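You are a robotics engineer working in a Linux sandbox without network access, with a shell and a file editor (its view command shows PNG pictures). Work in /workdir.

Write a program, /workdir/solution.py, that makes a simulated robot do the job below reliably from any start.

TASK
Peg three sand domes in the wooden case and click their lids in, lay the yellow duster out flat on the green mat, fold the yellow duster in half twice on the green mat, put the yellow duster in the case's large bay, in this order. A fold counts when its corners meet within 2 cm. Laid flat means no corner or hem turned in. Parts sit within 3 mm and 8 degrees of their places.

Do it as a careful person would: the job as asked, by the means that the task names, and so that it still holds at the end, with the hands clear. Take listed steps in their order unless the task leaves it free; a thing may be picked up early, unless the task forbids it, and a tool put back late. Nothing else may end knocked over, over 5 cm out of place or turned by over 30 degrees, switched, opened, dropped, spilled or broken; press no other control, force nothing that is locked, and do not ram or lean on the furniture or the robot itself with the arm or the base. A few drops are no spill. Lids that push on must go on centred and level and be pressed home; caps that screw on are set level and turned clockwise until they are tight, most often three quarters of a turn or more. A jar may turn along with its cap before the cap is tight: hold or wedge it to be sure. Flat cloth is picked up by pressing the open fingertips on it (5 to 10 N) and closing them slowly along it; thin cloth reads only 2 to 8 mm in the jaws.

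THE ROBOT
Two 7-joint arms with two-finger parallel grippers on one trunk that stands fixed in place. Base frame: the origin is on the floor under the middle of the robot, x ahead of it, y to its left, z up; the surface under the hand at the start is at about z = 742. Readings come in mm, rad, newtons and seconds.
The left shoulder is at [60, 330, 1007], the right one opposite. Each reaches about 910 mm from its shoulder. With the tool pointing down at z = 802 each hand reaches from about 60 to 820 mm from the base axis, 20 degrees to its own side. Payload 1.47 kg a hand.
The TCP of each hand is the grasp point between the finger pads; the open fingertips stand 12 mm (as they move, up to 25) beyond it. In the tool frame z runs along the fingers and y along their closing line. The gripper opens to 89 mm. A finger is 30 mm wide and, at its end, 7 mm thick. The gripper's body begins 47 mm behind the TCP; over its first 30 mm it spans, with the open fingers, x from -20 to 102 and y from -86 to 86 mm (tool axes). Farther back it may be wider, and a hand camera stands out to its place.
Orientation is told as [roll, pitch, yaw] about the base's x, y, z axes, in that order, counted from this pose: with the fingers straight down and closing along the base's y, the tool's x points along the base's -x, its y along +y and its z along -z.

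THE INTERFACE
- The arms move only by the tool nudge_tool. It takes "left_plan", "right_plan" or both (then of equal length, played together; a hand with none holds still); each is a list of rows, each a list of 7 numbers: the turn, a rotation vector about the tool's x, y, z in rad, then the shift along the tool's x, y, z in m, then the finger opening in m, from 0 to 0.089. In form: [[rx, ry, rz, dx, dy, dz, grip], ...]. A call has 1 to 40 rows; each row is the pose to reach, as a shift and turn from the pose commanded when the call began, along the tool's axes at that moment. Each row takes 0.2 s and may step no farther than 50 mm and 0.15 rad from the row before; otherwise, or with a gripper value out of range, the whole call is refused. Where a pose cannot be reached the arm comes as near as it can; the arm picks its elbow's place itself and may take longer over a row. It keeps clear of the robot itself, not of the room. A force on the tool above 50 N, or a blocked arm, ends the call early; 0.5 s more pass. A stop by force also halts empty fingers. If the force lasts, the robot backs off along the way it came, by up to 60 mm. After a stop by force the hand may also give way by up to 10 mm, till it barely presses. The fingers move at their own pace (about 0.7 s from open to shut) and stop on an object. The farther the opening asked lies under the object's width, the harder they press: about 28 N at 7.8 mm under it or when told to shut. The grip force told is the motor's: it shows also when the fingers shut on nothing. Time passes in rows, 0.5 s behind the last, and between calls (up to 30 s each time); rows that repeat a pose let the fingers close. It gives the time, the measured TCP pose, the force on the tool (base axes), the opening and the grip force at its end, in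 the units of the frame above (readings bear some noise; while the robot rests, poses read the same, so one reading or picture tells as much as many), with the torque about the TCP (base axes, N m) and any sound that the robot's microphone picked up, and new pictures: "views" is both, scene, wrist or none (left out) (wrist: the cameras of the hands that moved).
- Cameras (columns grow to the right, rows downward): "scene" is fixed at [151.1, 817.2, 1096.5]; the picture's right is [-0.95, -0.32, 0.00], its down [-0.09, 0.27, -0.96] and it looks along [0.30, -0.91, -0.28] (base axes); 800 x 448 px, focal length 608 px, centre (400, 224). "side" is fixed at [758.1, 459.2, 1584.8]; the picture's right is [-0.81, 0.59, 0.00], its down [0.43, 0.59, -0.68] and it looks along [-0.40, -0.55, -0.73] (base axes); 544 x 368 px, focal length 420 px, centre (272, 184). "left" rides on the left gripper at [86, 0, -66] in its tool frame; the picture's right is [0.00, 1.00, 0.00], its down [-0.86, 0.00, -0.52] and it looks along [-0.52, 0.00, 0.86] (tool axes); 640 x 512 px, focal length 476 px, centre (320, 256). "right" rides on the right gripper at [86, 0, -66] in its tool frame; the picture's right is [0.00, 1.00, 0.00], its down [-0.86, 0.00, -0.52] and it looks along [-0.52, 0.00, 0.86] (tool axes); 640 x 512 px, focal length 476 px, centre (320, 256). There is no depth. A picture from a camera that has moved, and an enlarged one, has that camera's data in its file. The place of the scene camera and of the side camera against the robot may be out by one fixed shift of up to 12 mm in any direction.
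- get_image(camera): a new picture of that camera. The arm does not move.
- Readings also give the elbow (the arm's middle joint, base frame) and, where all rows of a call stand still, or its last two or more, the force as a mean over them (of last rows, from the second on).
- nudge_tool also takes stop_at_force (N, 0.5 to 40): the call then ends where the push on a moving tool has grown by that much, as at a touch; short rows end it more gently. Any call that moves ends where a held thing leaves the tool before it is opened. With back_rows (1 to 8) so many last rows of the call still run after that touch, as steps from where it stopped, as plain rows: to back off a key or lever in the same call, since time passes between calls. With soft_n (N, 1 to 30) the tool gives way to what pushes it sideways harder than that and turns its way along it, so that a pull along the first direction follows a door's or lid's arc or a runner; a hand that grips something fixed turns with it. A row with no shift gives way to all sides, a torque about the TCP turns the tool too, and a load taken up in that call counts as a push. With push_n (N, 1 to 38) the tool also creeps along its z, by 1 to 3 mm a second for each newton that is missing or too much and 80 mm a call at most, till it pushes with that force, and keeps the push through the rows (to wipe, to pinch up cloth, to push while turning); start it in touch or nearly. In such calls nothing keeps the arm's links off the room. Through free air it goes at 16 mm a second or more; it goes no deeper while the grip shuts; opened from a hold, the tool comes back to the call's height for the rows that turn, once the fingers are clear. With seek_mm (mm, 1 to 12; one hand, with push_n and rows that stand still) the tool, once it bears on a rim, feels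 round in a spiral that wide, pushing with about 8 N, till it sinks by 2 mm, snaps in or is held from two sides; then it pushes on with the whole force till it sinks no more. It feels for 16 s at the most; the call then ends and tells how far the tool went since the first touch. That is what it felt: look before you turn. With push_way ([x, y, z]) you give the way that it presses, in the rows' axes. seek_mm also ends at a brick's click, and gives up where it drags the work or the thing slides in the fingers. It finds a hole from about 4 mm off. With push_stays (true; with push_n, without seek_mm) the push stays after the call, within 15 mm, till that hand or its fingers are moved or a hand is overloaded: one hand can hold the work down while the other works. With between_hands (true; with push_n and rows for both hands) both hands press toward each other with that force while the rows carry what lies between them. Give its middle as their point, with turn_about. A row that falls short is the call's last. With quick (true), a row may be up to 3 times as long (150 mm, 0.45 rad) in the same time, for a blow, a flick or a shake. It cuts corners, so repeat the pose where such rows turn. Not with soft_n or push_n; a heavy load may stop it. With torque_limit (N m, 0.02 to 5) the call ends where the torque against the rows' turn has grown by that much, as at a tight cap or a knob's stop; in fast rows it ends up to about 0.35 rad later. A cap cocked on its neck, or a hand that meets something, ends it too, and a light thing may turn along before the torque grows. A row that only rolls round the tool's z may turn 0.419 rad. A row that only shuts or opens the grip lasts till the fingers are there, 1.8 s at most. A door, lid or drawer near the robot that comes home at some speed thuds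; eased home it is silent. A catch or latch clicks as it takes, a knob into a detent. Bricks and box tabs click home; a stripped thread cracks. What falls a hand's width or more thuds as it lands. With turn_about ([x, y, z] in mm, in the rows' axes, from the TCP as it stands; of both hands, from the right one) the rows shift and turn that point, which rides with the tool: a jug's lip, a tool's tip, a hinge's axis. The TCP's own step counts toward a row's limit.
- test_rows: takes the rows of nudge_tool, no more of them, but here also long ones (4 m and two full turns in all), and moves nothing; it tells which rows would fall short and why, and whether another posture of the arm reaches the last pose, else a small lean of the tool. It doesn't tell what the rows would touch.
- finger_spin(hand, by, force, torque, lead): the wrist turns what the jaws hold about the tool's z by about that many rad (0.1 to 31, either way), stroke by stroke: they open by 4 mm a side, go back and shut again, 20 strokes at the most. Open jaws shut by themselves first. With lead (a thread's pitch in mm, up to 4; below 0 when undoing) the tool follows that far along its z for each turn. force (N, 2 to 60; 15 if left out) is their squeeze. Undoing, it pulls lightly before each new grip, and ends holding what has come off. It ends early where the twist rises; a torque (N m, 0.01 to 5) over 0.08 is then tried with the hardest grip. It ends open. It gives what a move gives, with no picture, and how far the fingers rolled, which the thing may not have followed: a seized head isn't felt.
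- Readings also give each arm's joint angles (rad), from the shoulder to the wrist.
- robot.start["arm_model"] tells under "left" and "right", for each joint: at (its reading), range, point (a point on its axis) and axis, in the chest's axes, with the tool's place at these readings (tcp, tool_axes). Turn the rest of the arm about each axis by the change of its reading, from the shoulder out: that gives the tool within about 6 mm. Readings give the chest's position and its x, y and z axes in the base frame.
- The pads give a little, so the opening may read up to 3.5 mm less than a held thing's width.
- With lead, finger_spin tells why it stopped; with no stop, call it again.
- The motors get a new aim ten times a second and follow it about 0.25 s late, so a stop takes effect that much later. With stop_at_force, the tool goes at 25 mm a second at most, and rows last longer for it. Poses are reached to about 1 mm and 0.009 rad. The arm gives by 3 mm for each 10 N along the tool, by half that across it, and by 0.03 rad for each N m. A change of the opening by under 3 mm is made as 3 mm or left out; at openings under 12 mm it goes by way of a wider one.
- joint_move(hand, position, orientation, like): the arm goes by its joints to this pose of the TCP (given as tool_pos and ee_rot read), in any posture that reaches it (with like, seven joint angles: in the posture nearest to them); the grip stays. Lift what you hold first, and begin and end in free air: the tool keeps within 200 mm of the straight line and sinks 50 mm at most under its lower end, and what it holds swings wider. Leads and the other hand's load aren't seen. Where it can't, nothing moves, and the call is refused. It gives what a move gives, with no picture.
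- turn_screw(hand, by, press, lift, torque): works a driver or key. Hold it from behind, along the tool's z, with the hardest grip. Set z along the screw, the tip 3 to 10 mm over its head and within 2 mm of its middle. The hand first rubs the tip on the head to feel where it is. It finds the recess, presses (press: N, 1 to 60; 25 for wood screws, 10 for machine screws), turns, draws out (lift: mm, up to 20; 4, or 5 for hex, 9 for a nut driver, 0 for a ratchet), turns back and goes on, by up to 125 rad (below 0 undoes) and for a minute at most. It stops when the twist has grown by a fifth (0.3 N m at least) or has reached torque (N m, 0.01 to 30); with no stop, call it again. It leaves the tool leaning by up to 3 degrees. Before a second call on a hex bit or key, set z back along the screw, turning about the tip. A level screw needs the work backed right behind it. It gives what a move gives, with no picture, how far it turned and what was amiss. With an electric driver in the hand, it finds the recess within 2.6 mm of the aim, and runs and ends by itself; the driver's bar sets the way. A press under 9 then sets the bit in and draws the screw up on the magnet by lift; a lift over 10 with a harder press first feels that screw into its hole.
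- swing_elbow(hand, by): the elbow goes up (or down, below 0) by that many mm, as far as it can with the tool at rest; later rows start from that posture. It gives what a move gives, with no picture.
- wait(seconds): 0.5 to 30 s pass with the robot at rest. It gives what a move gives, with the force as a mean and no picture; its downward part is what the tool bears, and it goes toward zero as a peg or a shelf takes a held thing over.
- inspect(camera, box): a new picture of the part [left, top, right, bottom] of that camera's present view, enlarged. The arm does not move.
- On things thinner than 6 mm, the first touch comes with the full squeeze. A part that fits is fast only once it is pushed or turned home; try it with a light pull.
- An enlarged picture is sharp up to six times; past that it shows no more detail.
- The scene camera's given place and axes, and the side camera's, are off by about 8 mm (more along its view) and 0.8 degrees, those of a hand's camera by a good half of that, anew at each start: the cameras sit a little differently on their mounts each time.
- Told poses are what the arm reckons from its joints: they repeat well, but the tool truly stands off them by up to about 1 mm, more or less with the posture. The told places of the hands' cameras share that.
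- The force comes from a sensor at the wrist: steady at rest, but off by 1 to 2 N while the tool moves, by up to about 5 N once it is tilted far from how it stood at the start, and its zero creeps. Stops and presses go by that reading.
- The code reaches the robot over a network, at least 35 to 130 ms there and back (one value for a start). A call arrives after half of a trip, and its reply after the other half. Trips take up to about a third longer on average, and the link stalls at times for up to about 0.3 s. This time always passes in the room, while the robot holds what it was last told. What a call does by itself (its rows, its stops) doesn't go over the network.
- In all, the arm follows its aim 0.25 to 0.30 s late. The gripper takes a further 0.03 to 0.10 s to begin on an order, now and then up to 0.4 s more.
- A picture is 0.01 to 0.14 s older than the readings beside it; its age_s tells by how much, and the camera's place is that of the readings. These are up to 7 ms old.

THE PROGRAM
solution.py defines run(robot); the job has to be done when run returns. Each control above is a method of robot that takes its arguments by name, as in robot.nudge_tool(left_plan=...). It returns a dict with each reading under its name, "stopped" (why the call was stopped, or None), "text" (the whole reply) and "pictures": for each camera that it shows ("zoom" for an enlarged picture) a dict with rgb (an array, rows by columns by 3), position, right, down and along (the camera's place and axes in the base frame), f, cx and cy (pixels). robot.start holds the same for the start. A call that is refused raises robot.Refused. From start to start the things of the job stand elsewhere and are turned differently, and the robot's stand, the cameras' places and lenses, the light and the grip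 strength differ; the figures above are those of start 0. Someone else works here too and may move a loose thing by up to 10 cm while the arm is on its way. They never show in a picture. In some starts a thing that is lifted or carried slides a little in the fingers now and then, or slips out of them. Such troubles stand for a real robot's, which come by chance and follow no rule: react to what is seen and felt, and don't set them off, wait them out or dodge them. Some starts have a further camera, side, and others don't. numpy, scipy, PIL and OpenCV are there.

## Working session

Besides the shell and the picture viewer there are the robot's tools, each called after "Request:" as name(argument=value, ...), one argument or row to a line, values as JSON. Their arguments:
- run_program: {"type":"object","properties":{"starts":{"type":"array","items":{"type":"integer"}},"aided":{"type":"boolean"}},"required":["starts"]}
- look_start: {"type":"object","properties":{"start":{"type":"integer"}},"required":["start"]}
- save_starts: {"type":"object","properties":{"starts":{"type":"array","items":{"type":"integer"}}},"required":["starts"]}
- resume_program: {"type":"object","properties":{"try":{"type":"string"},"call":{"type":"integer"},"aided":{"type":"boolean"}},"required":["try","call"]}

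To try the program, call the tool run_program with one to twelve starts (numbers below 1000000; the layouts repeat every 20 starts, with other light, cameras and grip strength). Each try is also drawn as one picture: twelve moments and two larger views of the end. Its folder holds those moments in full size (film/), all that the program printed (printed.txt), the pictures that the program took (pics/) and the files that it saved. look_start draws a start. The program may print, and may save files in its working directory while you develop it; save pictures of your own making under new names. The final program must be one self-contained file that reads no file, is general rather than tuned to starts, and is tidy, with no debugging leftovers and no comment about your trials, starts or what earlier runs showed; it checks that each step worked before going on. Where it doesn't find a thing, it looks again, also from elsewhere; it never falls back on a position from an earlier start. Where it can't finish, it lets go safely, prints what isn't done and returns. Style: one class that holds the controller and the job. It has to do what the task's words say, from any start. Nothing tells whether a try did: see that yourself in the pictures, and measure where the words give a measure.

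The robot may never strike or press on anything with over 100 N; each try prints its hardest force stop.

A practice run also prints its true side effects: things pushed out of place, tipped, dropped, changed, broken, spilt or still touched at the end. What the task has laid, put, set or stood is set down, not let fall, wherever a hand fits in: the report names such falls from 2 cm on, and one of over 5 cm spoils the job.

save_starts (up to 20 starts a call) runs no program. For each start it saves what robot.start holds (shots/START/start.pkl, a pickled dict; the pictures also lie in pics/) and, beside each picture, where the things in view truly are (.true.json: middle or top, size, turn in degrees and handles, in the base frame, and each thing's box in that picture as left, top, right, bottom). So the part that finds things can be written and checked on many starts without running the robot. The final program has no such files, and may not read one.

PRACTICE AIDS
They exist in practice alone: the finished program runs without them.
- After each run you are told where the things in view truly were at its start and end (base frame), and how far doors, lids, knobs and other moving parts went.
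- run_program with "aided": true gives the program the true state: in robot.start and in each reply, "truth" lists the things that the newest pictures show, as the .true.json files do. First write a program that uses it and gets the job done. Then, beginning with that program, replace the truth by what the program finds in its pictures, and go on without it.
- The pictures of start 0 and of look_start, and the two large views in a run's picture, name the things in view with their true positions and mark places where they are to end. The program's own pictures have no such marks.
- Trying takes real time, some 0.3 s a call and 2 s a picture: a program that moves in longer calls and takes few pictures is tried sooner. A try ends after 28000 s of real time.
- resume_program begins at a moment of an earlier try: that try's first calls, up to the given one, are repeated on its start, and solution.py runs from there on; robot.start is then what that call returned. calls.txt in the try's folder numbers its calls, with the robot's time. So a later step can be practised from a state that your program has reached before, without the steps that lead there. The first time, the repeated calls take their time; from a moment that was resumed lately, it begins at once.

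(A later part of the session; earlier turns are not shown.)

```bash
cd /workdir; cat src/d_1parts.py; cat src/x_parts.py
```

```text
    # ------------------------------------------------------------------ domes and lids: taking them up

    def clearance(self, points):
        """How far points lie from the mat, the board, and the case with its pegs and pegged domes."""
        z, (x, y) = points[..., 2], np.moveaxis(local(points, self.case), -1, 0)
        bays = np.minimum(*(outside(abs(x - middle) - half, abs(y) - BAY_HALF, CASE_FLOOR - z)
                            for middle, half in ((BAY_OFFSET, BAY_HALF), (PEG_OFFSET, PEG_BAY_HALF))))
        gaps = [z - TABLE, np.maximum(outside(abs(x) - CASE_HALF[0], abs(y) - CASE_HALF[1], z - CASE_TOP), -bays)]
        for row, pegged in zip(PEG_ROW, self.pegged):
            radius, top = (21, DOME.seat + DOME.foot) if pegged else (PEG.radius, PEG_TOP)
            gaps.append(outside(np.hypot(x - PEG_OFFSET, y - row) - radius, z - top))
        if self.board is not None:
            gaps.append(outside(*np.moveaxis(abs(local(points, self.board)) - BOARD_HALF, -1, 0), z - BOARD_TOP))
        return np.min(gaps, 0)

    def crowding(self, points, but):
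        """How far points lie from the loose things, all but the one at this place."""
        gaps = [np.full(points.shape[:-1], 99.0)]
        for solid in (DOME, LID):
            gaps += [norm(points - p) - 1.3 * solid.radius for p in self.loose[solid.kind] if norm(p - but) > solid.radius + 8]
        return np.min(gaps, 0)

    def look_at(self, aim, tilt):
        """Takes the left camera to where it sees a thing from above, or that much aslant, with nothing in the way."""
        easy, options = self.easy_yaw('left', aim), []
        for yaw in easy + np.arange(-6, 7) * 0.42:
            place, attitude = self.view_pose('left', aim, 170 if tilt else 220, yaw, tilt)
            eye = unit(place + axes_of(attitude) @ CAMERA - aim)
            sight = aim + np.linspace(12, 60, 13)[:, None] * eye
            room = min(self.clearance(sight).min(), self.crowding(sight, aim).min(), LID.radius + 3)
            options.append((0.5 * abs(yaw - easy) + 0.5 * abs(yaw - self.attitude['left'][0]) + 12 * abs(np.arccos(eye[2]) - tilt)
                            - room + self.misfit('left', place[None], attitude[None])[0], place, attitude))
        self.travel({'left': (*min(options, key=lambda option: option[0])[1:], 89)}, 830)

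    def examine(self, solid, guess):
        """The pose of a dome or lid near guess, from a look from above and one aslant; None if there is none."""
        reach = 0.5 * solid.radius + 8
        self.look_at(guess, 0)
        wide = self.picture('left', solid.kind + 'wide')
        self.case = self.refine_box(wide, CASE_HALF, CASE_TOP, self.case)
        if self.board is not None:
            self.board = self.refine_box(wide, BOARD_HALF, BOARD_TOP, self.board)
        pics = [self.zoom('left', guess, 1.2 * solid.radius + reach, solid.kind + 'top')]
        part = self.fit(solid, pics, guess, reach)
        self.tell('top', part)  #dbg
        if part.match < 0.3:
            return None
        guess = on_plane(pics[0], project(pics[0], part.centre), guess[2])
        self.look_at(guess, CAMERA_TILT)
        pics.append(self.zoom('left', guess, 1.2 * solid.radius + 9, solid.kind + 'side'))
        part = self.fit(solid, pics, guess, 7)
        self.tell('both', part)  #dbg
        gap = self.clearance(part.centre - UP * solid.foot)
        if part.tilt < 0.06 and abs(gap) < 2:
            part.centre = part.centre - UP * gap
        return part if part.match > 0.42 else None

    def plan_grasp(self, part):
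        """How the fingers can close on a part: along its axis if it stands, else from straight above, and then best
        across its axis, with the part at the pads' corner over which the hand will tip to stand it up.
        The hand leans only as far as the arm needs it to."""
        solid, stands = part.solid, part.tilt < 0.5
        easy = self.easy_yaw('left', part.centre)
        shape = np.r_[finger_points(solid.opening), finger_points(solid.width)]
        yaws, offsets, depths = np.array(list(itertools.product(
            easy + wrap(self.case[2] - easy, np.pi / 32) + np.arange(-27, 28) * np.pi / 32,
            np.linspace(-1, 1, 9) * (9.0 if solid is LID else 4), solid.depths if stands else (5.6, 4.9, 4.2, 3.5)))).T
        cost = 0.15 * abs(yaws - easy) + 0.9 * (depths.max() - depths)
        if stands:
            cost += 0.1 * abs(offsets)
        else:
            askew = abs(wrap(yaws + np.pi - bearing(part.axis)))
            cost += np.minimum(3 * askew + 0.6 * (offsets - offsets.min()), 4 + 0.1 * abs(offsets))
        for pitch, inward in ((0, 0), (0.1, 0), (-0.1, 0), (0, 0.06), (0.2, 0), (-0.2, 0), (0, 0.12), (0.3, 0), (-0.3, 0), (0.45, 0)):
            attitudes = np.c_[yaws, pitch * heading(yaws).T + inward * heading(easy) - unit(part.axis[:2]) * part.tilt * stands]
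            axes = axes_of(attitudes)
            places = part.centre - offsets[:, None] * axes[..., 0] + (depths - tip_length(solid.width))[:, None] * axes[..., 2]
            reached = np.flatnonzero(self.misfit('left', places, attitudes, 145) == 0)
            points = places[reached, None] + shape @ axes[reached].transpose(0, 2, 1)
            gaps = self.clearance(points).min(1)
            if (gaps > 0.5).any():
                crowded = np.maximum(8 - self.crowding(points, part.centre).min(1), 0)
                k = reached[np.argmin(cost[reached] + 0.6 * np.maximum(3.5 - gaps, 0) + 0.3 * crowded + 100 * (gaps <= 0.5))]
                ways = [axes[k] @ [aside, 0, -2 * solid.foot - 18] for aside in (0, 3, -3, 6, -6)]
                rooms = [min(self.clearance(places[k] + np.linspace(0.15, 1, 9)[:, None, None] * way + shape @ axes[k].T).min(), 4)
                         for way in ways]
                self.log('grasp yaw %.2f pitch %.2f %.2f off %.1f depth %.1f gap %.1f cost %.1f' % (yaws[k], pitch, inward, offsets[k], depths[k], gaps[reached == k][0], cost[k]), np.round(rooms, 1))  #dbg
                return SimpleNamespace(place=places[k], attitude=attitudes[k], way=ways[np.argmax(rooms)], room=max(rooms))
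        return None

    def make_room(self, part):
        """Pushes the board a little away from a part that lies close beside it; tells whether it did."""
        if self.board is None or self.board_pushes > 2:
            return False
        beside = local(part.centre, self.board)
        if not 0 < outside(*(abs(beside) - BOARD_HALF)) < 32:
            return False
        across = np.argmax(abs(beside) - BOARD_HALF)
        out, along = np.eye(2)[across] * np.sign(beside[across]), np.eye(2)[1 - across]
        easy = self.easy_yaw('left', part.centre)
        attitude = np.array([easy + wrap(self.board[2] + bearing(along) - easy, np.pi), 0, 0])
        for share in sorted(np.linspace(-0.8, 0.8, 17), key=abs):
            start, end = (at(placed(BOARD_HALF * (out + share * along) + out * off, self.board), TABLE + 2.5) + FINGERTIP
                          for off in (10, -4))
            points = start + finger_points(0) @ axes_of(attitude).T
            if (min(self.clearance(points).min(), self.crowding(points, part.centre).min(), norm(points - part.centre).min() - 11) > 1.5
                    and self.misfit('left', start[None], attitude[None], 145)[0] < 10):
                self.board_pushes += 1
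                self.travel({'left': (start + UP * 35, attitude, 0)}, 830)
                if not self.feel(start, 5):
                    self.feel(end, 12)
                    self.shift(['left'], 3 * unit(start - end))
                self.shift(['left'], UP * 60)
                return True
        return False

    def feel(self, place, force, step=5):
        """Moves the left hand slowly to a place; tells whether it met something on the way."""
        self.play({'left': [(place, None, None)]}, step=step, stop_at_force=force)
        return bool(self.reply['stopped'])

    def take(self, part, grasp):
        solid, axes = part.solid, axes_of(grasp.attitude)
        self.travel({'left': (grasp.place + grasp.way + UP * 8, grasp.attitude, solid.opening)}, 830)
        self.play({'left': [(grasp.place + grasp.way, None, None)]}, hold=1)
        if self.feel(grasp.place, 6) and norm(self.place['left'] - grasp.place) > 1.7:
            raise Trouble(f'the fingers met something beside a {solid.kind}')
        self.play({'left': [(None, None, solid.width + 3), (None, None, solid.width - 1), (None, None, solid.width - 8)]}, hold=2)
        self.say('gripped %s' % np.round(self.read('left', 'tool_pos') - grasp.place, 1), ['left'])  #dbg
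        if self.read('left', 'width') < solid.width - 5 or self.read('left', 'finger_force') < 4:
            raise Trouble(f'the fingers missed a {solid.kind}')
        offset = (part.centre - self.read('left', 'tool_pos')) @ axes * [1, 0, 1]
        self.held = SimpleNamespace(solid=solid, offset=offset, axis=part.axis @ axes)
        self.play({'left': [(self.place['left'] + unit(grasp.way) * 14, None, None)]}, step=7)
        self.play({'left': [(at(self.place['left'], 835 + solid.foot), None, None)]}, step=25)

    def holding_pose(self, centre, yaw):
        """The tool's pose that has the held part upright at centre."""
        axes = axes_of([yaw, 0, 0])
        axis = axes @ self.held.axis
        axes = Rotation.from_rotvec(unit(np.cross(axis, UP)) * np.arccos(np.clip(axis[2], -1, 1))).as_matrix() @ axes
        return centre - axes @ self.held.offset, attitude_of(axes, yaw)

    def set_down(self):
        """Sets the held part on bare mat, as nearly upright as the hand can tip it."""
        held, here = self.held, self.place['left']
        free = self.free[self.free[:, 0] > self.mat[0] + 100] if len(self.free) > 9 else np.array([at(here, TABLE)])
        spot = free[np.argmin(norm(free - here) + 9 * np.maximum(abs(norm((free - self.shoulder['left'])[:, :2]) - 440) - 130, 0))]
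        easy = self.easy_yaw('left', spot)
        yaws, tips = np.array(list(itertools.product(easy + np.arange(-13, 14) * 0.2, np.arange(-3, 23) * 0.05))).T
        attitudes = np.c_[yaws, -tips[:, None] * heading(yaws).T]
        axes = axes_of(attitudes)
        rise = (axes @ held.axis)[:, 2]
        radii, heights = np.concatenate(held.solid.parts).T
        under = (np.outer(np.sqrt(1 - np.minimum(rise ** 2, 1)), radii) - np.outer(rise, heights)).max(1)
        fingers = -((finger_points(held.solid.width) - held.offset) @ axes.transpose(0, 2, 1))[..., 2].min(1)
        places = spot + UP * np.maximum(under, fingers)[:, None] - axes @ held.offset
        k = np.argmin(np.arccos(np.clip(rise, -1, 1)) + 0.2 * np.maximum(fingers - under, 0) + 0.03 * abs(yaws - easy)
                      + self.misfit('left', places, attitudes))
        self.log('set down at', np.round(spot), 'yaw %.2f tip %.2f tilt %.2f drop %.1f' % (yaws[k], tips[k], np.arccos(min(rise[k], 1)), fingers[k] - under[k]))  #dbg
        middle, level = places[k] + axes[k] @ held.offset + UP * 14, attitudes[k] * [1, 0, 0]
        self.carry(middle + UP * 10 - axes_of(level) @ held.offset, level)
        self.play({'left': [(middle - axes_of(o) @ held.offset, o, None) for o in np.linspace(level, attitudes[k], 4)[1:]]}, hold=1)
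        self.feel(places[k], 3)
        self.drop_hold()

    def carry(self, place, attitude):
        """Takes the held part to a pose, gently and over all that stands on the table."""
        start = self.place['left']
        height = max(start[2], place[2], 835 + self.held.solid.foot)
        self.play({'left': [(at(start, height), None, None), (at(place, height), attitude, None), (place, None, None)]}, step=35, hold=1)

    def drop_hold(self, spare=8.0):
        """Opens the fingers a little round the held part and draws them off it."""
        solid, self.held = self.held.solid, None
        self.play({'left': [(None, None, solid.width + w) for w in (-2, 2, spare)]}, hold=2)
        self.shift(['left'], UP * (2 * solid.foot + 8), step=10)
        self.shift(['left'], UP * 35)

    # ------------------------------------------------------------------ domes and lids: putting them in

    def aim_at(self, target, place, gap):
        """Holds the part upright at a gap over a target, and looks at both until they are in line.
        Gives the place of the target's top, and the tool's pose that has the part's foot on it."""
        held, easy = self.held, self.easy_yaw('left', place)
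        yaw = easy + wrap(self.case[2] - easy, np.pi)
        for look in range(4):
            top = place + UP * target.parts[-1][-1, 1]
            pose = self.holding_pose(top + UP * (gap + held.solid.foot), yaw)
            if norm(pose[1][1:]) > held.solid.slant:
                raise Trouble(f'the {held.solid.kind} sits askew in the fingers')
            if not look:
                self.carry(*pose)
            elif norm(pose[0] - self.place['left']) < 2.5 and norm(pose[1] - self.attitude['left']) < 0.06:
                return top, pose[0] - UP * gap, pose[1]
            else:
                self.play({'left': [(*pose, None)]}, hold=1)
            here, axes = self.read('left', 'tool_pos'), self.tool_axes('left')
            centre, axis = here + axes @ held.offset, axes @ held.axis
            pics = [self.zoom('left', centre, 1.2 * held.solid.radius + 5, held.solid.kind + 'held')]
            part = self.refine(held.solid, pics, centre, axis, 0.7, 0.1)
            slid = self.fit(held.solid, pics, centre, 6, 0.7, axis)
            self.tell('held %s' % np.round((part.centre - here) @ axes - held.offset, 1), part); self.tell('slid', slid)  #dbg
            part = slid if slid.score > 1.15 * part.score + 3 else part
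            seen = self.fit_upright(target, [self.zoom('left', place, 1.2 * target.radius + 9, target.kind + 'aim')], place, 7)
            self.tell('target %s' % np.round(seen.centre - place, 1), seen)  #dbg
            if part.match < 0.25 or seen.match < 0.28:
                raise Trouble(f'the {held.solid.kind} or its place is not where it should be')
            held.offset, held.axis, place = (part.centre - here) @ axes, part.axis @ axes, at(seen.centre, place[2])
        raise Trouble(f'the {held.solid.kind} does not come in line')

    def insert(self, target, place, gap, depth, enough):
        """Lowers the held part onto or into a target, by that depth if it will go, and at least far enough.
        Where it bears on the rim, it is lifted and aimed again, a hair aside from the third time on."""
        for attempt in range(5):
            top, touch, attitude = self.aim_at(target, place, gap)
            touch = touch + at(0.5 * (attempt > 1) * heading(2.1 * attempt), 0)
            for height in (12, 8, 5, 3):
                self.play({'left': [(touch + UP * height, attitude, None)]}, step=18, hold=1)
                self.log('  line', np.round(self.read('left', 'tool_pos') - touch, 2))  #dbg
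            self.feel(touch - UP * depth, 4, step=1.5)
            self.say('in %s' % np.round(self.read('left', 'tool_pos') - touch, 1), ['left'])  #dbg
            if touch[2] - self.read('left', 'tool_pos')[2] > enough:
                return
            self.shift(['left'], UP * 15, step=8)
            place = at(top, place[2])
        raise Trouble(f'a {self.held.solid.kind} does not go in')

    def peg_dome(self, k):
        self.insert(PEG, self.peg(k), 55, PEG_TOP - CASE_FLOOR, 3.5)
        self.shift(['left'], 0, push_n=4, hold=4)
        self.drop_hold(7)
        seat, pics = at(self.peg(k), DOME.seat), []
        for tilt in (CAMERA_TILT, 0):
            self.look_at(seat + UP * DOME.foot, tilt)
            pics.append(self.zoom('left', seat, 38, 'domeseat'))
        dome = self.fit(DOME, pics, seat, 6, 0.5)
        self.tell('seat %s' % np.round(dome.centre - seat, 1), dome)  #dbg
        if dome.match > 0.3 and dome.tilt < 0.08 and norm(dome.centre[:2] - seat[:2]) < 8 and abs(dome.centre[2] - seat[2]) < 4:
            self.pegged[k] = True

    def lid_in_collar(self, k):
        """The place of the lid in this peg's dome, once home; None if the collar shows empty."""
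        seat = at(self.peg(k), DOME.seat)
        self.look_at(seat + UP * DOME.foot, 0)
        pic = self.zoom('left', seat, 34, 'lidseat')
        collar = at(self.fit_upright(DOME, [pic], seat, 7).centre, LID.seat)
        rings = collar + np.c_[heading(np.arange(24) * np.pi / 12).T, np.zeros(24)] * np.array([3.5, 7.2, 11.5])[:, None, None]
        inside, rim, around = cv2.remap(pic['rgb'][..., 1], project(pic, rings).astype(np.float32), None, cv2.INTER_LINEAR)
        self.log('collar', np.round(collar, 1), np.percentile(inside, 30), np.median(rim), around.max())  #dbg
        return collar if np.percentile(inside, 30) > 0.65 * np.median(rim) > around.max() else None

    def click_lid(self, k):
        """Sets the held lid in the collar and presses it with the shut fingertips, harder each time, until it snaps.
        The arm gives outward under a push, so the hand draws inward by as much."""
        snaps = self.snaps
        self.insert(DOME, at(self.peg(k), DOME.seat), 26, 2.6, 1.3)
        self.drop_hold()
        for force in (10, 16, 25, 0):
            lid = self.lid_in_collar(k)
            if lid is None or self.lidded[k] or not force:
                break
            handle, easy = lid + UP * LID_HANDLE + FINGERTIP, self.easy_yaw('left', lid)
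            self.travel({'left': (handle + UP * 25, np.array([easy, 0, 0]), 0)})
            self.shift(['left'], -UP * 19, step=10, hold=1)
            self.feel(handle - UP * 2, 2, step=2)
            self.say('on handle %.1f' % (self.read('left', 'tool_pos')[2] - handle[2]), ['left'])  #dbg
            self.shift(['left'], at(0.12 * force * heading(easy), 0), push_n=force, step=0.4, hold=4)
            self.say('pressed %.1f' % (self.read('left', 'tool_pos')[2] - handle[2]), ['left'])  #dbg
            height = self.read('left', 'tool_pos')[2] - handle[2]
            self.lidded[k] = bool(abs(height) < 2.5 and (self.snaps > snaps or force > 20))
            self.shift(['left'], UP * 30, step=15)
        if lid is None:
            self.lidded[k] = None

    def next_part(self, solid):
        """Examines the likely places, those that misled before last, until a dome or lid shows."""
        for guess in sorted(self.loose[solid.kind], key=lambda p: sum(norm(p - q) < 8 for q in self.mistaken))[:5]:
            part = self.examine(solid, guess)
            if part:
                part.guess = guess
                return part
            self.mistaken.append(guess)
        return None

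    def fit_parts(self, solid, done, put_in):
        """Brings a dome or a lid to each peg where it is not yet done."""
        unseen = 0
        for _ in range(self.mode['parts']):
            if None not in done or unseen > 4:
                break
            try:
                self.look_over(unseen)
                part = self.next_part(solid)
                if part is None:
                    unseen += 1
                    continue
                grasp = self.plan_grasp(part)
                if (grasp is None or grasp.room < 2.5) and self.make_room(part):
                    continue
                if grasp is None:
                    self.mistaken.append(part.guess)
                    unseen += 1
                    continue
                self.take(part, grasp)
                if part.tilt < 0.5:
                    put_in(done.index(None))
                else:
                    self.set_down()
            except Trouble as trouble:
                self.log('TROUBLE', trouble)  #dbg
                self.recover()
        return all(done)

    def recover(self):
        """Frees the left hand: it backs off, and sets down what it still holds."""
        for _ in range(3):
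            try:
                if self.held and self.read('left', 'width') < self.held.solid.width - 5:
                    self.held = None
                if not self.held:
                    self.shift(['left'], 0, grip=min(self.read('left', 'width') + 6, 89), hold=1)
                self.lift(['left'], max(850 - self.place['left'][2], 5))
                if self.held:
                    self.set_down()
                return
            except Trouble as trouble:
                self.log('TROUBLE again', trouble)  #dbg
                self.free = self.free[norm(self.free - self.fingertip('left') * [1, 1, 0] - UP * TABLE) > 60]
        raise Trouble('the left hand cannot be freed')

    def test(self):
        self.mode = dict(parts=7)
        self.survey()
        self.log('domes', self.fit_parts(DOME, self.pegged, self.peg_dome))
        if all(self.pegged): self.log('lids', self.fit_parts(LID, self.lidded, self.click_lid))
        self.travel({h: self.rest_pose(h) for h in HANDS}, 860)


def run(robot):
    import traceback, io, contextlib
    job = Job(robot)
    with open('log.txt', 'w') as f, contextlib.redirect_stdout(f):
        try:
            job.test()
        except Exception:
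            print(traceback.format_exc())
    print('real %.0f' % (time.time() - job.t0), job.pegged, job.lidded)
```

```bash
cd /workdir; ls runs | tail -60; ls runs/021_start25 | head -60; for s in 25 30 38 22; do echo == $s; grep -E "ROUND|DO |TROUBLE|FLAT|MISS" runs/021_start$s/log.txt; done
```

```text
017_start16
017_start17
017_start19
017_start2
017_start6
017_start9
018_start0
018_start17
018_start9
019_start0
019_start11
019_start13
019_start16
019_start17
019_start19
019_start2
019_start9
020_start20
020_start21
020_start22
020_start23
020_start25
020_start26
020_start30
020_start33
020_start34
020_start35
020_start37
020_start38
021_start20
021_start21
021_start22
021_start23
021_start25
021_start26
021_start30
021_start33
021_start34
021_start35
021_start37
021_start38
022_start33
023_start33
024_start33
025_start33
026_start33
027_start33
028_start33
029_start33
030_start33
031_start33
032_start33
033_start33
034_start33
035_start33
036_start33
037_start33
038_start33
039_start33
040_start33
calls.txt
film
film.png
log.txt
p01_A_left.json
p01_A_left.png
p02_A_right.json
p02_A_right.png
p03_B_left.json
p03_B_left.png
p04_B_right.json
p04_B_right.png
p05_C_left.json
p05_C_left.png
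p06_C_right.json
p06_C_right.png
p07_C_left.json
p07_C_left.png
p08_C_right.json
p08_C_right.png
p09_over_left.json
p09_over_left.png
p10_top_right.json
p10_top_right.png
p11_top_right.json
p11_top_right.png
p12_top_right.json
p12_top_right.png
p13_top_right.json
p13_top_right.png
p14_top_right.json
p14_top_right.png
p15_top_right.json
p15_top_right.png
p16_top_right.json
p16_top_right.png
p17_top_right.json
p17_top_right.png
p18_top_right.json
p18_top_right.png
p19_top_right.json
p19_top_right.png
p20_top_right.json
p20_top_right.png
p21_top_right.json
p21_top_right.png
pics
printed.txt
solution.py
track.txt
== 25
  36.0 ROUND after 299 area 24539 ('sides', [275.0, 91.0, 145.0, 185.0], 'wavy', 41, 'blunt', [17.0, 20.0, 12.0, 7.0], 'skew', 79)
  36.0 DO one
  62.2 ROUND after 214 area 36873 ('sides', [319.0, 135.0, 309.0, 102.0], 'wavy', 24, 'blunt', [30.0, 10.0, 5.0, 5.0], 'skew', 14)
  62.2 DO ends
 102.0 ROUND after inf area 44860 None
 102.0 DO hem+1
 112.6 MISS ['right']
 143.2 ROUND after 94 area 74160 ('sides', [249.0, 262.0, 256.0, 336.0], 'wavy', 20, 'blunt', [5.0, 11.0, 9.0, 5.0], 'skew', 52)
 143.2 DO hem-1
 180.3 ROUND after 33 area 92891 ('sides', [282.0, 333.0, 283.0, 328.0], 'wavy', 13, 'blunt', [15.0, 2.0, 2.0, 2.0], 'skew', 8)
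 189.8 DO pull
 192.4 ROUND after 34 area 92708 ('sides', [277.0, 334.0, 286.0, 328.0], 'wavy', 12, 'blunt', [12.0, 2.0, 1.0, 5.0], 'skew', 3)
 192.4 DO hem+1
 204.2 MISS ['right']
 235.1 ROUND after 99 area 74263 ('sides', [260.0, 255.0, 284.0, 295.0], 'wavy', 17, 'blunt', [1.0, 7.0, 9.0, 2.0], 'skew', 28)
 235.1 DO hem-1
 266.7 ROUND after 29 area 93941 ('sides', [284.0, 332.0, 281.0, 336.0], 'wavy', 11, 'blunt', [13.0, 3.0, 3.0, 8.0], 'skew', 8)
 275.5 DO pull
 278.4 ROUND after 29 area 94082 ('sides', [282.0, 334.0, 285.0, 333.0], 'wavy', 12, 'blunt', [13.0, 2.0, 1.0, 6.0], 'skew', 0)
 278.4 DO hem+1
 289.3 MISS ['right']
 300.1 MISS ['right']
 332.5 ROUND after 39 area 89221 ('sides', [276.0, 327.0, 284.0, 327.0], 'wavy', 26, 'blunt', [8.0, 36.0, 11.0, 7.0], 'skew', 4)
 332.5 DO hem-1
 365.7 ROUND after 38 area 89964 ('sides', [280.0, 332.0, 266.0, 338.0], 'wavy', 16, 'blunt', [13.0, 8.0, 9.0, 23.0], 'skew', 15)
 377.3 DO pull
 380.7 ROUND after 38 area 90578 ('sides', [281.0, 337.0, 265.0, 332.0], 'wavy', 13, 'blunt', [13.0, 1.0, 4.0, 18.0], 'skew', 13)
 380.7 DO hem+1
 407.0 NOT FLAT
== 30
  37.9 ROUND after 307 area 25914 ('sides', [224.0, 85.0, 189.0, 181.0], 'wavy', 29, 'blunt', [9.0, 13.0, 9.0, 6.0], 'skew', 85)
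  37.9 DO one
  69.0 ROUND after 219 area 34915 ('sides', [203.0, 125.0, 353.0, 172.0], 'wavy', 24, 'blunt', [16.0, 9.0, 24.0, 4.0], 'skew', 26)
  69.0 DO ends
 120.4 ROUND after 162 area 51602 ('sides', [220.0, 119.0, 258.0, 443.0], 'wavy', 25, 'blunt', [4.0, 0.0, 4.0, 26.0], 'skew', 18)
 120.4 DO hem+1
 152.8 ROUND after 23 area 96589 ('sides', [312.0, 316.0, 292.0, 330.0], 'wavy', 17, 'blunt', [10.0, 19.0, 6.0, 25.0], 'skew', 6)
 152.8 DO hem-1
 185.3 ROUND after 24 area 101004 ('sides', [335.0, 307.0, 327.0, 308.0], 'wavy', 18, 'blunt', [26.0, 2.0, 16.0, 2.0], 'skew', 6)
 195.7 DO pull
 198.6 ROUND after 22 area 102612 ('sides', [332.0, 311.0, 335.0, 310.0], 'wavy', 17, 'blunt', [24.0, 2.0, 13.0, 5.0], 'skew', 6)
 207.6 DO pull
 210.3 ROUND after 21 area 102312 ('sides', [337.0, 312.0, 330.0, 306.0], 'wavy', 16, 'blunt', [23.0, 1.0, 13.0, 5.0], 'skew', 10)
 210.3 DO hem+1
 242.0 ROUND after 20 area 102922 ('sides', [336.0, 313.0, 336.0, 303.0], 'wavy', 16, 'blunt', [22.0, 1.0, 14.0, 5.0], 'skew', 5)
 242.0 DO hem-1
 273.3 ROUND after 27 area 95078 ('sides', [333.0, 280.0, 337.0, 287.0], 'wavy', 15, 'blunt', [10.0, 0.0, 14.0, 4.0], 'skew', 1)
 284.4 DO pull
 288.0 ROUND after 28 area 100040 ('sides', [331.0, 283.0, 338.0, 323.0], 'wavy', 20, 'blunt', [30.0, 1.0, 13.0, 2.0], 'skew', 18)
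 288.0 DO hem+1
 318.6 ROUND after 20 area 103723 ('sides', [336.0, 317.0, 336.0, 304.0], 'wavy', 16, 'blunt', [22.0, 4.0, 16.0, 2.0], 'skew', 5)
 318.6 DO hem-1
 350.2 ROUND after 28 area 95667 ('sides', [334.0, 270.0, 337.0, 309.0], 'wavy', 20, 'blunt', [30.0, 3.0, 15.0, 4.0], 'skew', 13)
 360.4 DO pull
 360.4 NOT FLAT
== 38
  33.6 ROUND after 294 area 24761 ('sides', [121.0, 203.0, 195.0, 186.0], 'wavy', 22, 'blunt', [5.0, 1.0, 47.0, 10.0], 'skew', 131)
  33.6 DO one
  61.7 MISS ['right']
  87.0 ROUND after inf area 43886 None
  87.0 DO ends
 128.4 ROUND after inf area 45737 None
 128.4 DO hem+1
 158.4 ROUND after inf area 49041 None
 158.4 DO one
 195.1 ROUND after inf area 28472 None
 195.1 DO ends
 231.3 ROUND after inf area 46509 None
 231.3 DO hem+1
 258.6 ROUND after inf area 45050 None
 258.6 DO hem+1
 304.0 ROUND after inf area 46420 None
 304.0 DO one
 329.8 ROUND after 166 area 37723 ('sides', [153.0, 147.0, 426.0, 234.0], 'wavy', 18, 'blunt', [4.0, 11.0, 4.0, 42.0], 'skew', 76)
 329.8 DO ends
 370.2 ROUND after inf area 47497 None
 370.2 DO hem+1
 403.2 ROUND after 162 area 46748 ('sides', [224.0, 126.0, 219.0, 450.0], 'wavy', 21, 'blunt', [6.0, 6.0, 1.0, 14.0], 'skew', 3)
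 403.2 DO one
 434.4 ROUND after inf area 32696 None
 434.4 DO ends
 464.7 NOT FLAT
== 22
  38.3 ROUND after 287 area 26182 ('sides', [139.0, 255.0, 114.0, 209.0], 'wavy', 23, 'blunt', [5.0, 16.0, 12.0, 18.0], 'skew', 85)
  38.3 DO one
  64.9 ROUND after inf area 28567 None
  64.9 DO ends
  96.7 ROUND after inf area 48787 None
  96.7 DO hem+1
 107.9 MISS ['right']
 136.8 ROUND after 67 area 82366 ('sides', [262.0, 291.0, 284.0, 320.0], 'wavy', 21, 'blunt', [6.0, 10.0, 10.0, 11.0], 'skew', 20)
 136.8 DO hem-1
 147.2 MISS ['left']
 171.2 ROUND after 18 area 103756 ('sides', [335.0, 315.0, 336.0, 311.0], 'wavy', 14, 'blunt', [11.0, 4.0, 5.0, 20.0], 'skew', 9)
 179.9 DO pull
 182.7 ROUND after 8 area 103887 ('sides', [335.0, 313.0, 336.0, 308.0], 'wavy', 8, 'blunt', [9.0, 3.0, 0.0, 9.0], 'skew', 2)
 190.6 DO pull
 193.4 ROUND after 7 area 104119 ('sides', [339.0, 312.0, 331.0, 311.0], 'wavy', 7, 'blunt', [3.0, 2.0, 1.0, 7.0], 'skew', 6)
 193.4 DO hem+1
 205.1 MISS ['right']
 233.6 ROUND after 13 area 103402 ('sides', [336.0, 308.0, 330.0, 314.0], 'wavy', 11, 'blunt', [3.0, 3.0, 3.0, 15.0], 'skew', 5)
 233.6 DO hem-1
 244.7 MISS ['left']
 269.5 ROUND after 19 area 100861 ('sides', [335.0, 318.0, 318.0, 309.0], 'wavy', 19, 'blunt', [11.0, 11.0, 4.0, 14.0], 'skew', 15)
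 278.4 DO pull
 281.2 ROUND after 9 area 104038 ('sides', [333.0, 313.0, 337.0, 314.0], 'wavy', 8, 'blunt', [11.0, 9.0, 1.0, 11.0], 'skew', 4)
 289.3 DO pull
 292.1 ROUND after 8 area 104939 ('sides', [338.0, 314.0, 331.0, 314.0], 'wavy', 7, 'blunt', [3.0, 2.0, 1.0, 10.0], 'skew', 7)
 292.1 DO hem+1
 311.6 MISS ['right']
 339.6 ROUND after 13 area 101207 ('sides', [337.0, 301.0, 327.0, 311.0], 'wavy', 11, 'blunt', [5.0, 1.0, 7.0, 15.0], 'skew', 11)
 339.6 DO hem-1
 356.9 MISS ['left']
 378.0 NOT FLAT
```

```bash
cd /workdir; cat tools/seq.py; cat tools/montage.py; grep -E "TRUE" runs/021_start25/log.txt | cut -c1-220 | tail -9;  grep -E "TRUE" runs/021_start30/log.txt | cut -c1-220 | tail -10
```

```text
import sys,glob,json,re; sys.path[:0]=['/workdir','/workdir/tools']
from solution import *; from util import load; from montage import montage
def ortho(pic,centre,S,size):
    n=int(size*S); k=(np.arange(n)-n/2)/S
    g=np.stack(np.meshgrid(centre[1]-k, centre[0]-k),-1)
    P=np.dstack([g[...,1],g[...,0],np.full(g.shape[:2],744.)]); uv=project(pic,P).astype(np.float32)
    to=lambda p:(int(n/2+S*(centre[1]-p[1])),int(n/2+S*(centre[0]-p[0])))
    return cv2.remap(pic['rgb'],uv[...,0],uv[...,1],cv2.INTER_LINEAR),to
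def rounds(d):
    L=[json.loads(l) for l in open(d+'/track.txt')]; out=[]
    for f in sorted(glob.glob(d+'/p*_right.png')):
        j=json.load(open(f[:-3]+'json')); out.append(dict(f=f,t=j.get('t'),truth=[x for x in j.get('truth') or [] if x['name']=='yellow duster'],pin=[],tag=''))
    k=-1
    for l in open(d+'/log.txt'):
        w=l.split()
        if len(w)<2: continue
        if w[1]=='PIC' or (out[0]['t'] is None and w[1] in('ROUND','look')): k+=1
        if w[1]=='ROUND': out[k]['tag']=w[3]
        if w[1]=='DO': out[k]['tag']+='>'+' '.join(w[2:])[:18]
        if w[1] in('press','shut') and k>=0:
            for m in re.finditer(r'([lr]) (\[[^\]]*\]) o(\[[^\]]*\]) F(\[[^\]]*\]) w([0-9.]+) ff([0-9.]+)',l):
                if w[1]=='press': out[k]['pin'].append(dict(h=m[1],p=np.array(eval(m[2])),o=np.array(eval(m[3])),g=float(m[5]),w=0))
                else: [q for q in out[k]['pin'] if q['h']==m[1]][-1]['w']=float(m[5])
    return out
def draw(r,px,size=480):
    pic=load(r['f']); m=Job.duster_mask(Job.__new__(Job),pic)
    if m is None: c=on_plane(pic,np.array([320,256.]),744)
    else:
        q=on_plane(pic,np.argwhere(m)[::20,::-1],744); c=(q.min(0)+q.max(0))/2
    im,to=ortho(pic,c,px/size,size)
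    for t in r['truth']:
        for i,p in enumerate(t['own_corners']):
            cv2.circle(im,to(p),2,(0,0,255),-1); cv2.putText(im,'ABCD'[i],(to(p)[0]+3,to(p)[1]-3),0,0.45,(255,255,255),1)
    for e in r['pin']:
        R=axes_of(e['o']); tip=e['p']+R@FINGERTIP
        for s in(1,-1): cv2.line(im,*[to(tip+R[:,0]*a+R[:,1]*s*(e['g']/2+3)) for a in(15,-15)],(255,0,0),2)
        cv2.putText(im,'%.1f'%e['w'],(to(tip)[0]-10,to(tip)[1]+28),0,0.4,(255,120,120),1)
    return Image.fromarray(im)
if __name__=='__main__':
  n=int(sys.argv[1]); ims=[];labs=[]
  for d in sys.argv[2:]:
    d,_,sl=d.partition(':'); R=[r for r in rounds(d) if '_top_' in r['f']]
    if sl: R=R[slice(*[int(x) if x else None for x in sl.split(':')])]
    for i in range(len(R)):
        if i<len(R):
            r=R[i]; ims.append(draw(r,min(1900//n,480))); labs.append('%s %s %s %s'%(d.split('start')[1],r['f'].split('/')[-1][:3],r['tag'],[t['lies_open'] for t in r['truth']]))
        else: ims.append(Image.new('RGB',ims[-1].size)); labs.append('')
  montage(ims,'/workdir/tmp/a.png',n,ims[0].size[0],labs)
import sys
from PIL import Image, ImageDraw
def montage(files, out, cols=4, w=400, labels=None):
    ims=[Image.open(f).convert('RGB') if isinstance(f,str) else f for f in files]
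    ims=[im.resize((w,int(im.height*w/im.width)),Image.LANCZOS) for im in ims]
    h=max(i.height for i in ims)
    rows=(len(ims)+cols-1)//cols
    M=Image.new('RGB',(cols*w,rows*h))
    d=ImageDraw.Draw(M)
    for k,im in enumerate(ims):
        M.paste(im,((k%cols)*w,(k//cols)*h))
        lab=labels[k] if labels else (files[k] if isinstance(files[k],str) else str(k))
        d.text(((k%cols)*w+3,(k//cols)*h+3),lab[-40:],fill=(255,0,255))
    M.save(out)
if __name__=='__main__':
    montage(sys.argv[4:],sys.argv[1],int(sys.argv[2]),int(sys.argv[3]))
 143.2   TRUE corners [[626, -307, 743], [726, -98, 760], [408, -160, 746], [455, -381, 745]] open 0.7 top 771.0 dist [232, 324, 225, 186, 262, 392]
 180.3   TRUE corners [[684, -322, 743], [671, -68, 767], [363, -104, 761], [354, -331, 746]] open 0.88 top 767.0 dist [255, 310, 227, 330, 388, 412]
 192.4   TRUE corners [[758, -325, 743], [752, -68, 754], [433, -104, 756], [424, -328, 746]] open 0.88 top 761.0 dist [257, 321, 224, 334, 393, 418]
 235.1   TRUE corners [[632, -339, 743], [715, -100, 745], [413, -152, 745], [420, -358, 745]] open 0.7 top 771.0 dist [253, 306, 206, 212, 287, 391]
 266.7   TRUE corners [[685, -326, 743], [680, -70, 768], [367, -94, 765], [354, -331, 746]] open 0.89 top 768.0 dist [257, 313, 238, 331, 394, 418]
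 278.4   TRUE corners [[759, -336, 743], [753, -81, 760], [438, -103, 763], [426, -337, 746]] open 0.9 top 763.0 dist [255, 315, 234, 333, 397, 415]
 332.5   TRUE corners [[743, -314, 749], [705, -51, 768], [404, -140, 750], [462, -340, 743]] open 0.85 top 772.0 dist [266, 314, 208, 282, 381, 378]
 365.7   TRUE corners [[610, -38, 753], [346, -71, 758], [377, -354, 765], [604, -358, 747]] open 0.85 top 772.0 dist [266, 284, 227, 320, 392, 386]
 380.7   TRUE corners [[691, -43, 748], [426, -77, 766], [449, -357, 765], [675, -376, 747]] open 0.86 top 770.0 dist [267, 280, 227, 333, 396, 389]
 120.4   TRUE corners [[440, -28, 752], [575, -184, 750], [375, -415, 769], [567, -242, 743]] open 0.5 top 773.0 dist [206, 306, 259, 249, 392, 58]
 152.8   TRUE corners [[750, -17, 751], [477, -24, 743], [424, -315, 755], [697, -305, 747]] open 0.92 top 755.0 dist [273, 296, 273, 292, 441, 356]
 185.3   TRUE corners [[650, 3, 749], [373, -31, 743], [344, -332, 748], [629, -297, 743]] open 0.97 top 755.0 dist [279, 302, 287, 300, 453, 369]
 198.6   TRUE corners [[725, -1, 749], [446, -33, 743], [415, -332, 748], [705, -315, 743]] open 0.98 top 750.0 dist [280, 300, 290, 314, 453, 382]
 210.3   TRUE corners [[677, -7, 749], [398, -37, 743], [367, -344, 748], [661, -317, 743]] open 0.98 top 750.0 dist [280, 308, 295, 310, 457, 384]
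 242.0   TRUE corners [[718, -35, 748], [444, -71, 743], [419, -379, 750], [715, -354, 743]] open 0.98 top 750.0 dist [276, 309, 297, 319, 455, 391]
 273.3   TRUE corners [[628, 14, 750], [359, -40, 743], [395, -339, 743], [636, -303, 743]] open 0.9 top 766.0 dist [274, 301, 243, 317, 423, 381]
 288.0   TRUE corners [[702, 23, 748], [423, -35, 743], [470, -324, 743], [709, -300, 743]] open 0.95 top 764.0 dist [285, 292, 240, 323, 417, 389]
 318.6   TRUE corners [[720, -37, 748], [440, -67, 743], [412, -372, 748], [705, -353, 743]] open 0.99 top 753.0 dist [281, 306, 293, 316, 455, 389]
 350.2   TRUE corners [[654, 6, 748], [380, -38, 747], [377, -333, 743], [635, -311, 743]] open 0.92 top 770.0 dist [277, 295, 258, 317, 437, 373]
```

```bash
cd /workdir; cp solution.py tmp/solution_040.py; python3 tools/seq.py 5 runs/021_start25:2:12 runs/021_start30:2:12
```

```text
(no output)
```

View /workdir/tmp/a.png

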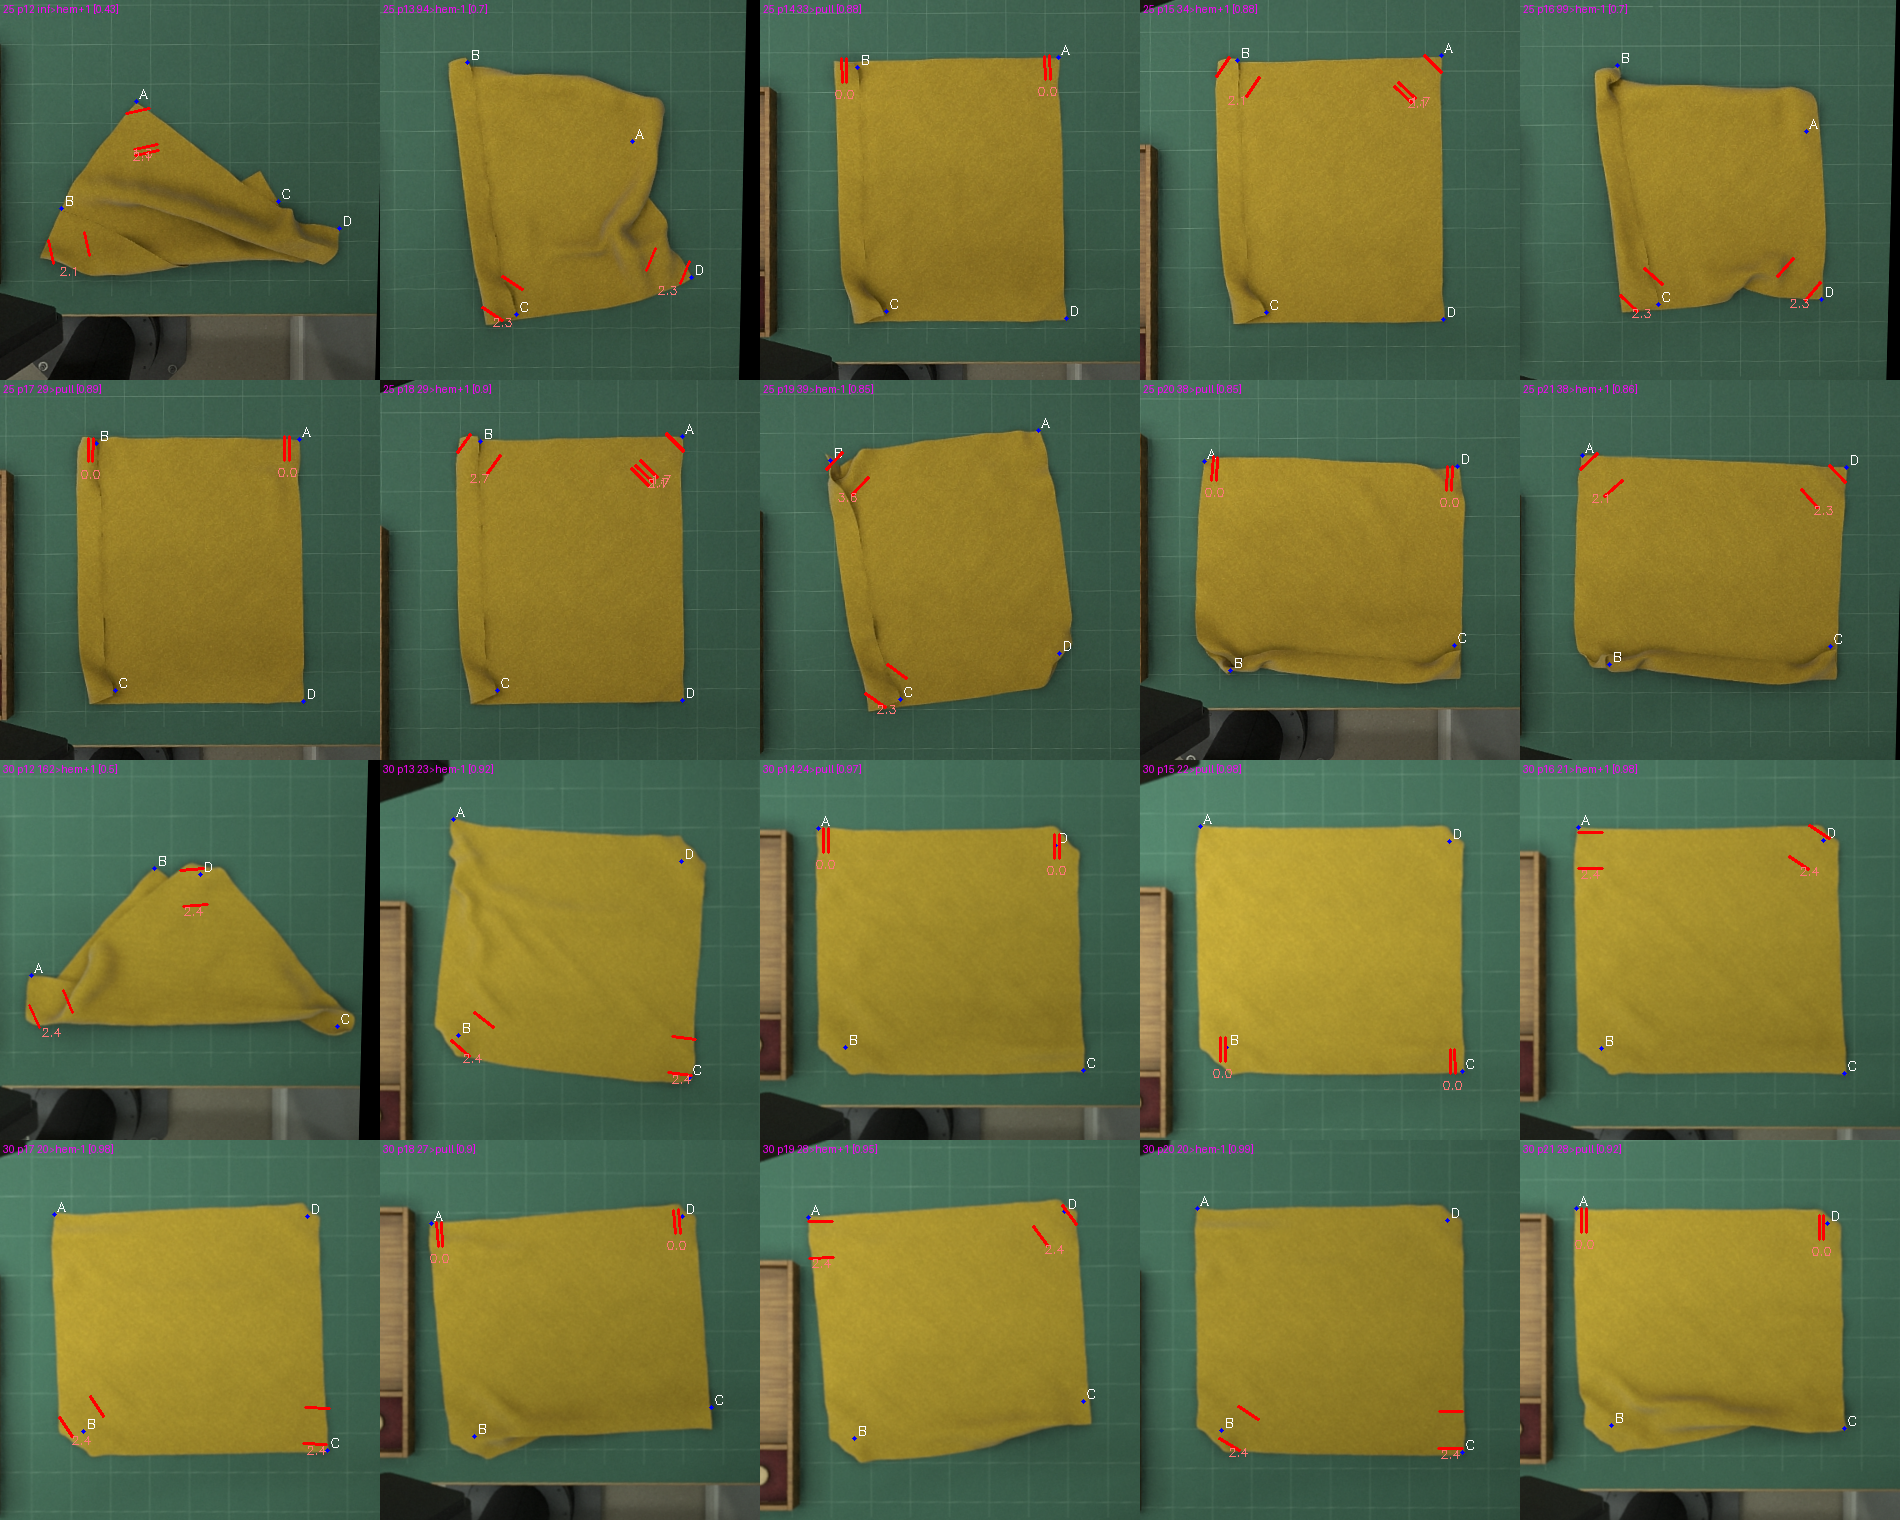

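```bash
cd /workdir; cat tools/state.py; grep -n "get_image" runs/021_start25/calls.txt | tail -12; grep -n "get_image" runs/021_start30/calls.txt | tail -12; head -5 runs/021_start25/calls.txt
```

```text
"""state.py run-dirs... : writes src/y_state.py with what survey found in these tries"""
import sys, re, json, pickle, numpy as np
S = {}
for d in sys.argv[1:]:
    log = open(d + '/log.txt').read()
    cal = json.loads(re.search(r'CAL (\[.*?\])', log).group(1))
    m = re.search(r'mat \[\s*(\S+)\s+(\S+?)\s*\] near (\S+)', log)
    case = json.loads(re.findall(r'OVER case (\[.*?\])', log)[-1])
    first = json.loads(open(d + '/track.txt').readline())
    S[d.split('/')[-1]] = dict(cal=cal[:12], mat=[float(m.group(1)), float(m.group(2))], near=float(m.group(3)), case=case)
st = pickle.load(open('shots/0/start.pkl', 'rb'))
open('src/y_state.py', 'w').write('    STATES = %r\n    MODEL = %r\n' % (S, json.loads(json.dumps(st['arm_model'], default=lambda a: np.asarray(a).tolist()))))
23:23 36.1 s get_image
36:36 62.2 s get_image
53:53 102.0 s get_image
77:77 143.2 s get_image
94:94 180.4 s get_image
101:101 192.5 s get_image
126:126 235.2 s get_image
142:142 266.8 s get_image
149:149 278.5 s get_image
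181:181 332.6 s get_image
197:197 365.7 s get_image
205:205 380.8 s get_image
23:23 38.0 s get_image
36:36 69.1 s get_image
54:54 120.6 s get_image
70:70 152.9 s get_image
86:86 185.5 s get_image
93:93 198.7 s get_image
100:100 210.5 s get_image
116:116 242.2 s get_image
132:132 273.5 s get_image
139:139 288.1 s get_image
155:155 318.8 s get_image
171:171 350.3 s get_image
1 2.1 s joint_move
2 8.0 s joint_move
3 8.8 s nudge_tool
4 8.8 s get_image
5 9.1 s get_image
```

```bash
cd /workdir; python3 tools/seq.py 5 runs/021_start22:2:12 runs/021_start38:2:12
```

```text
(no output)
```

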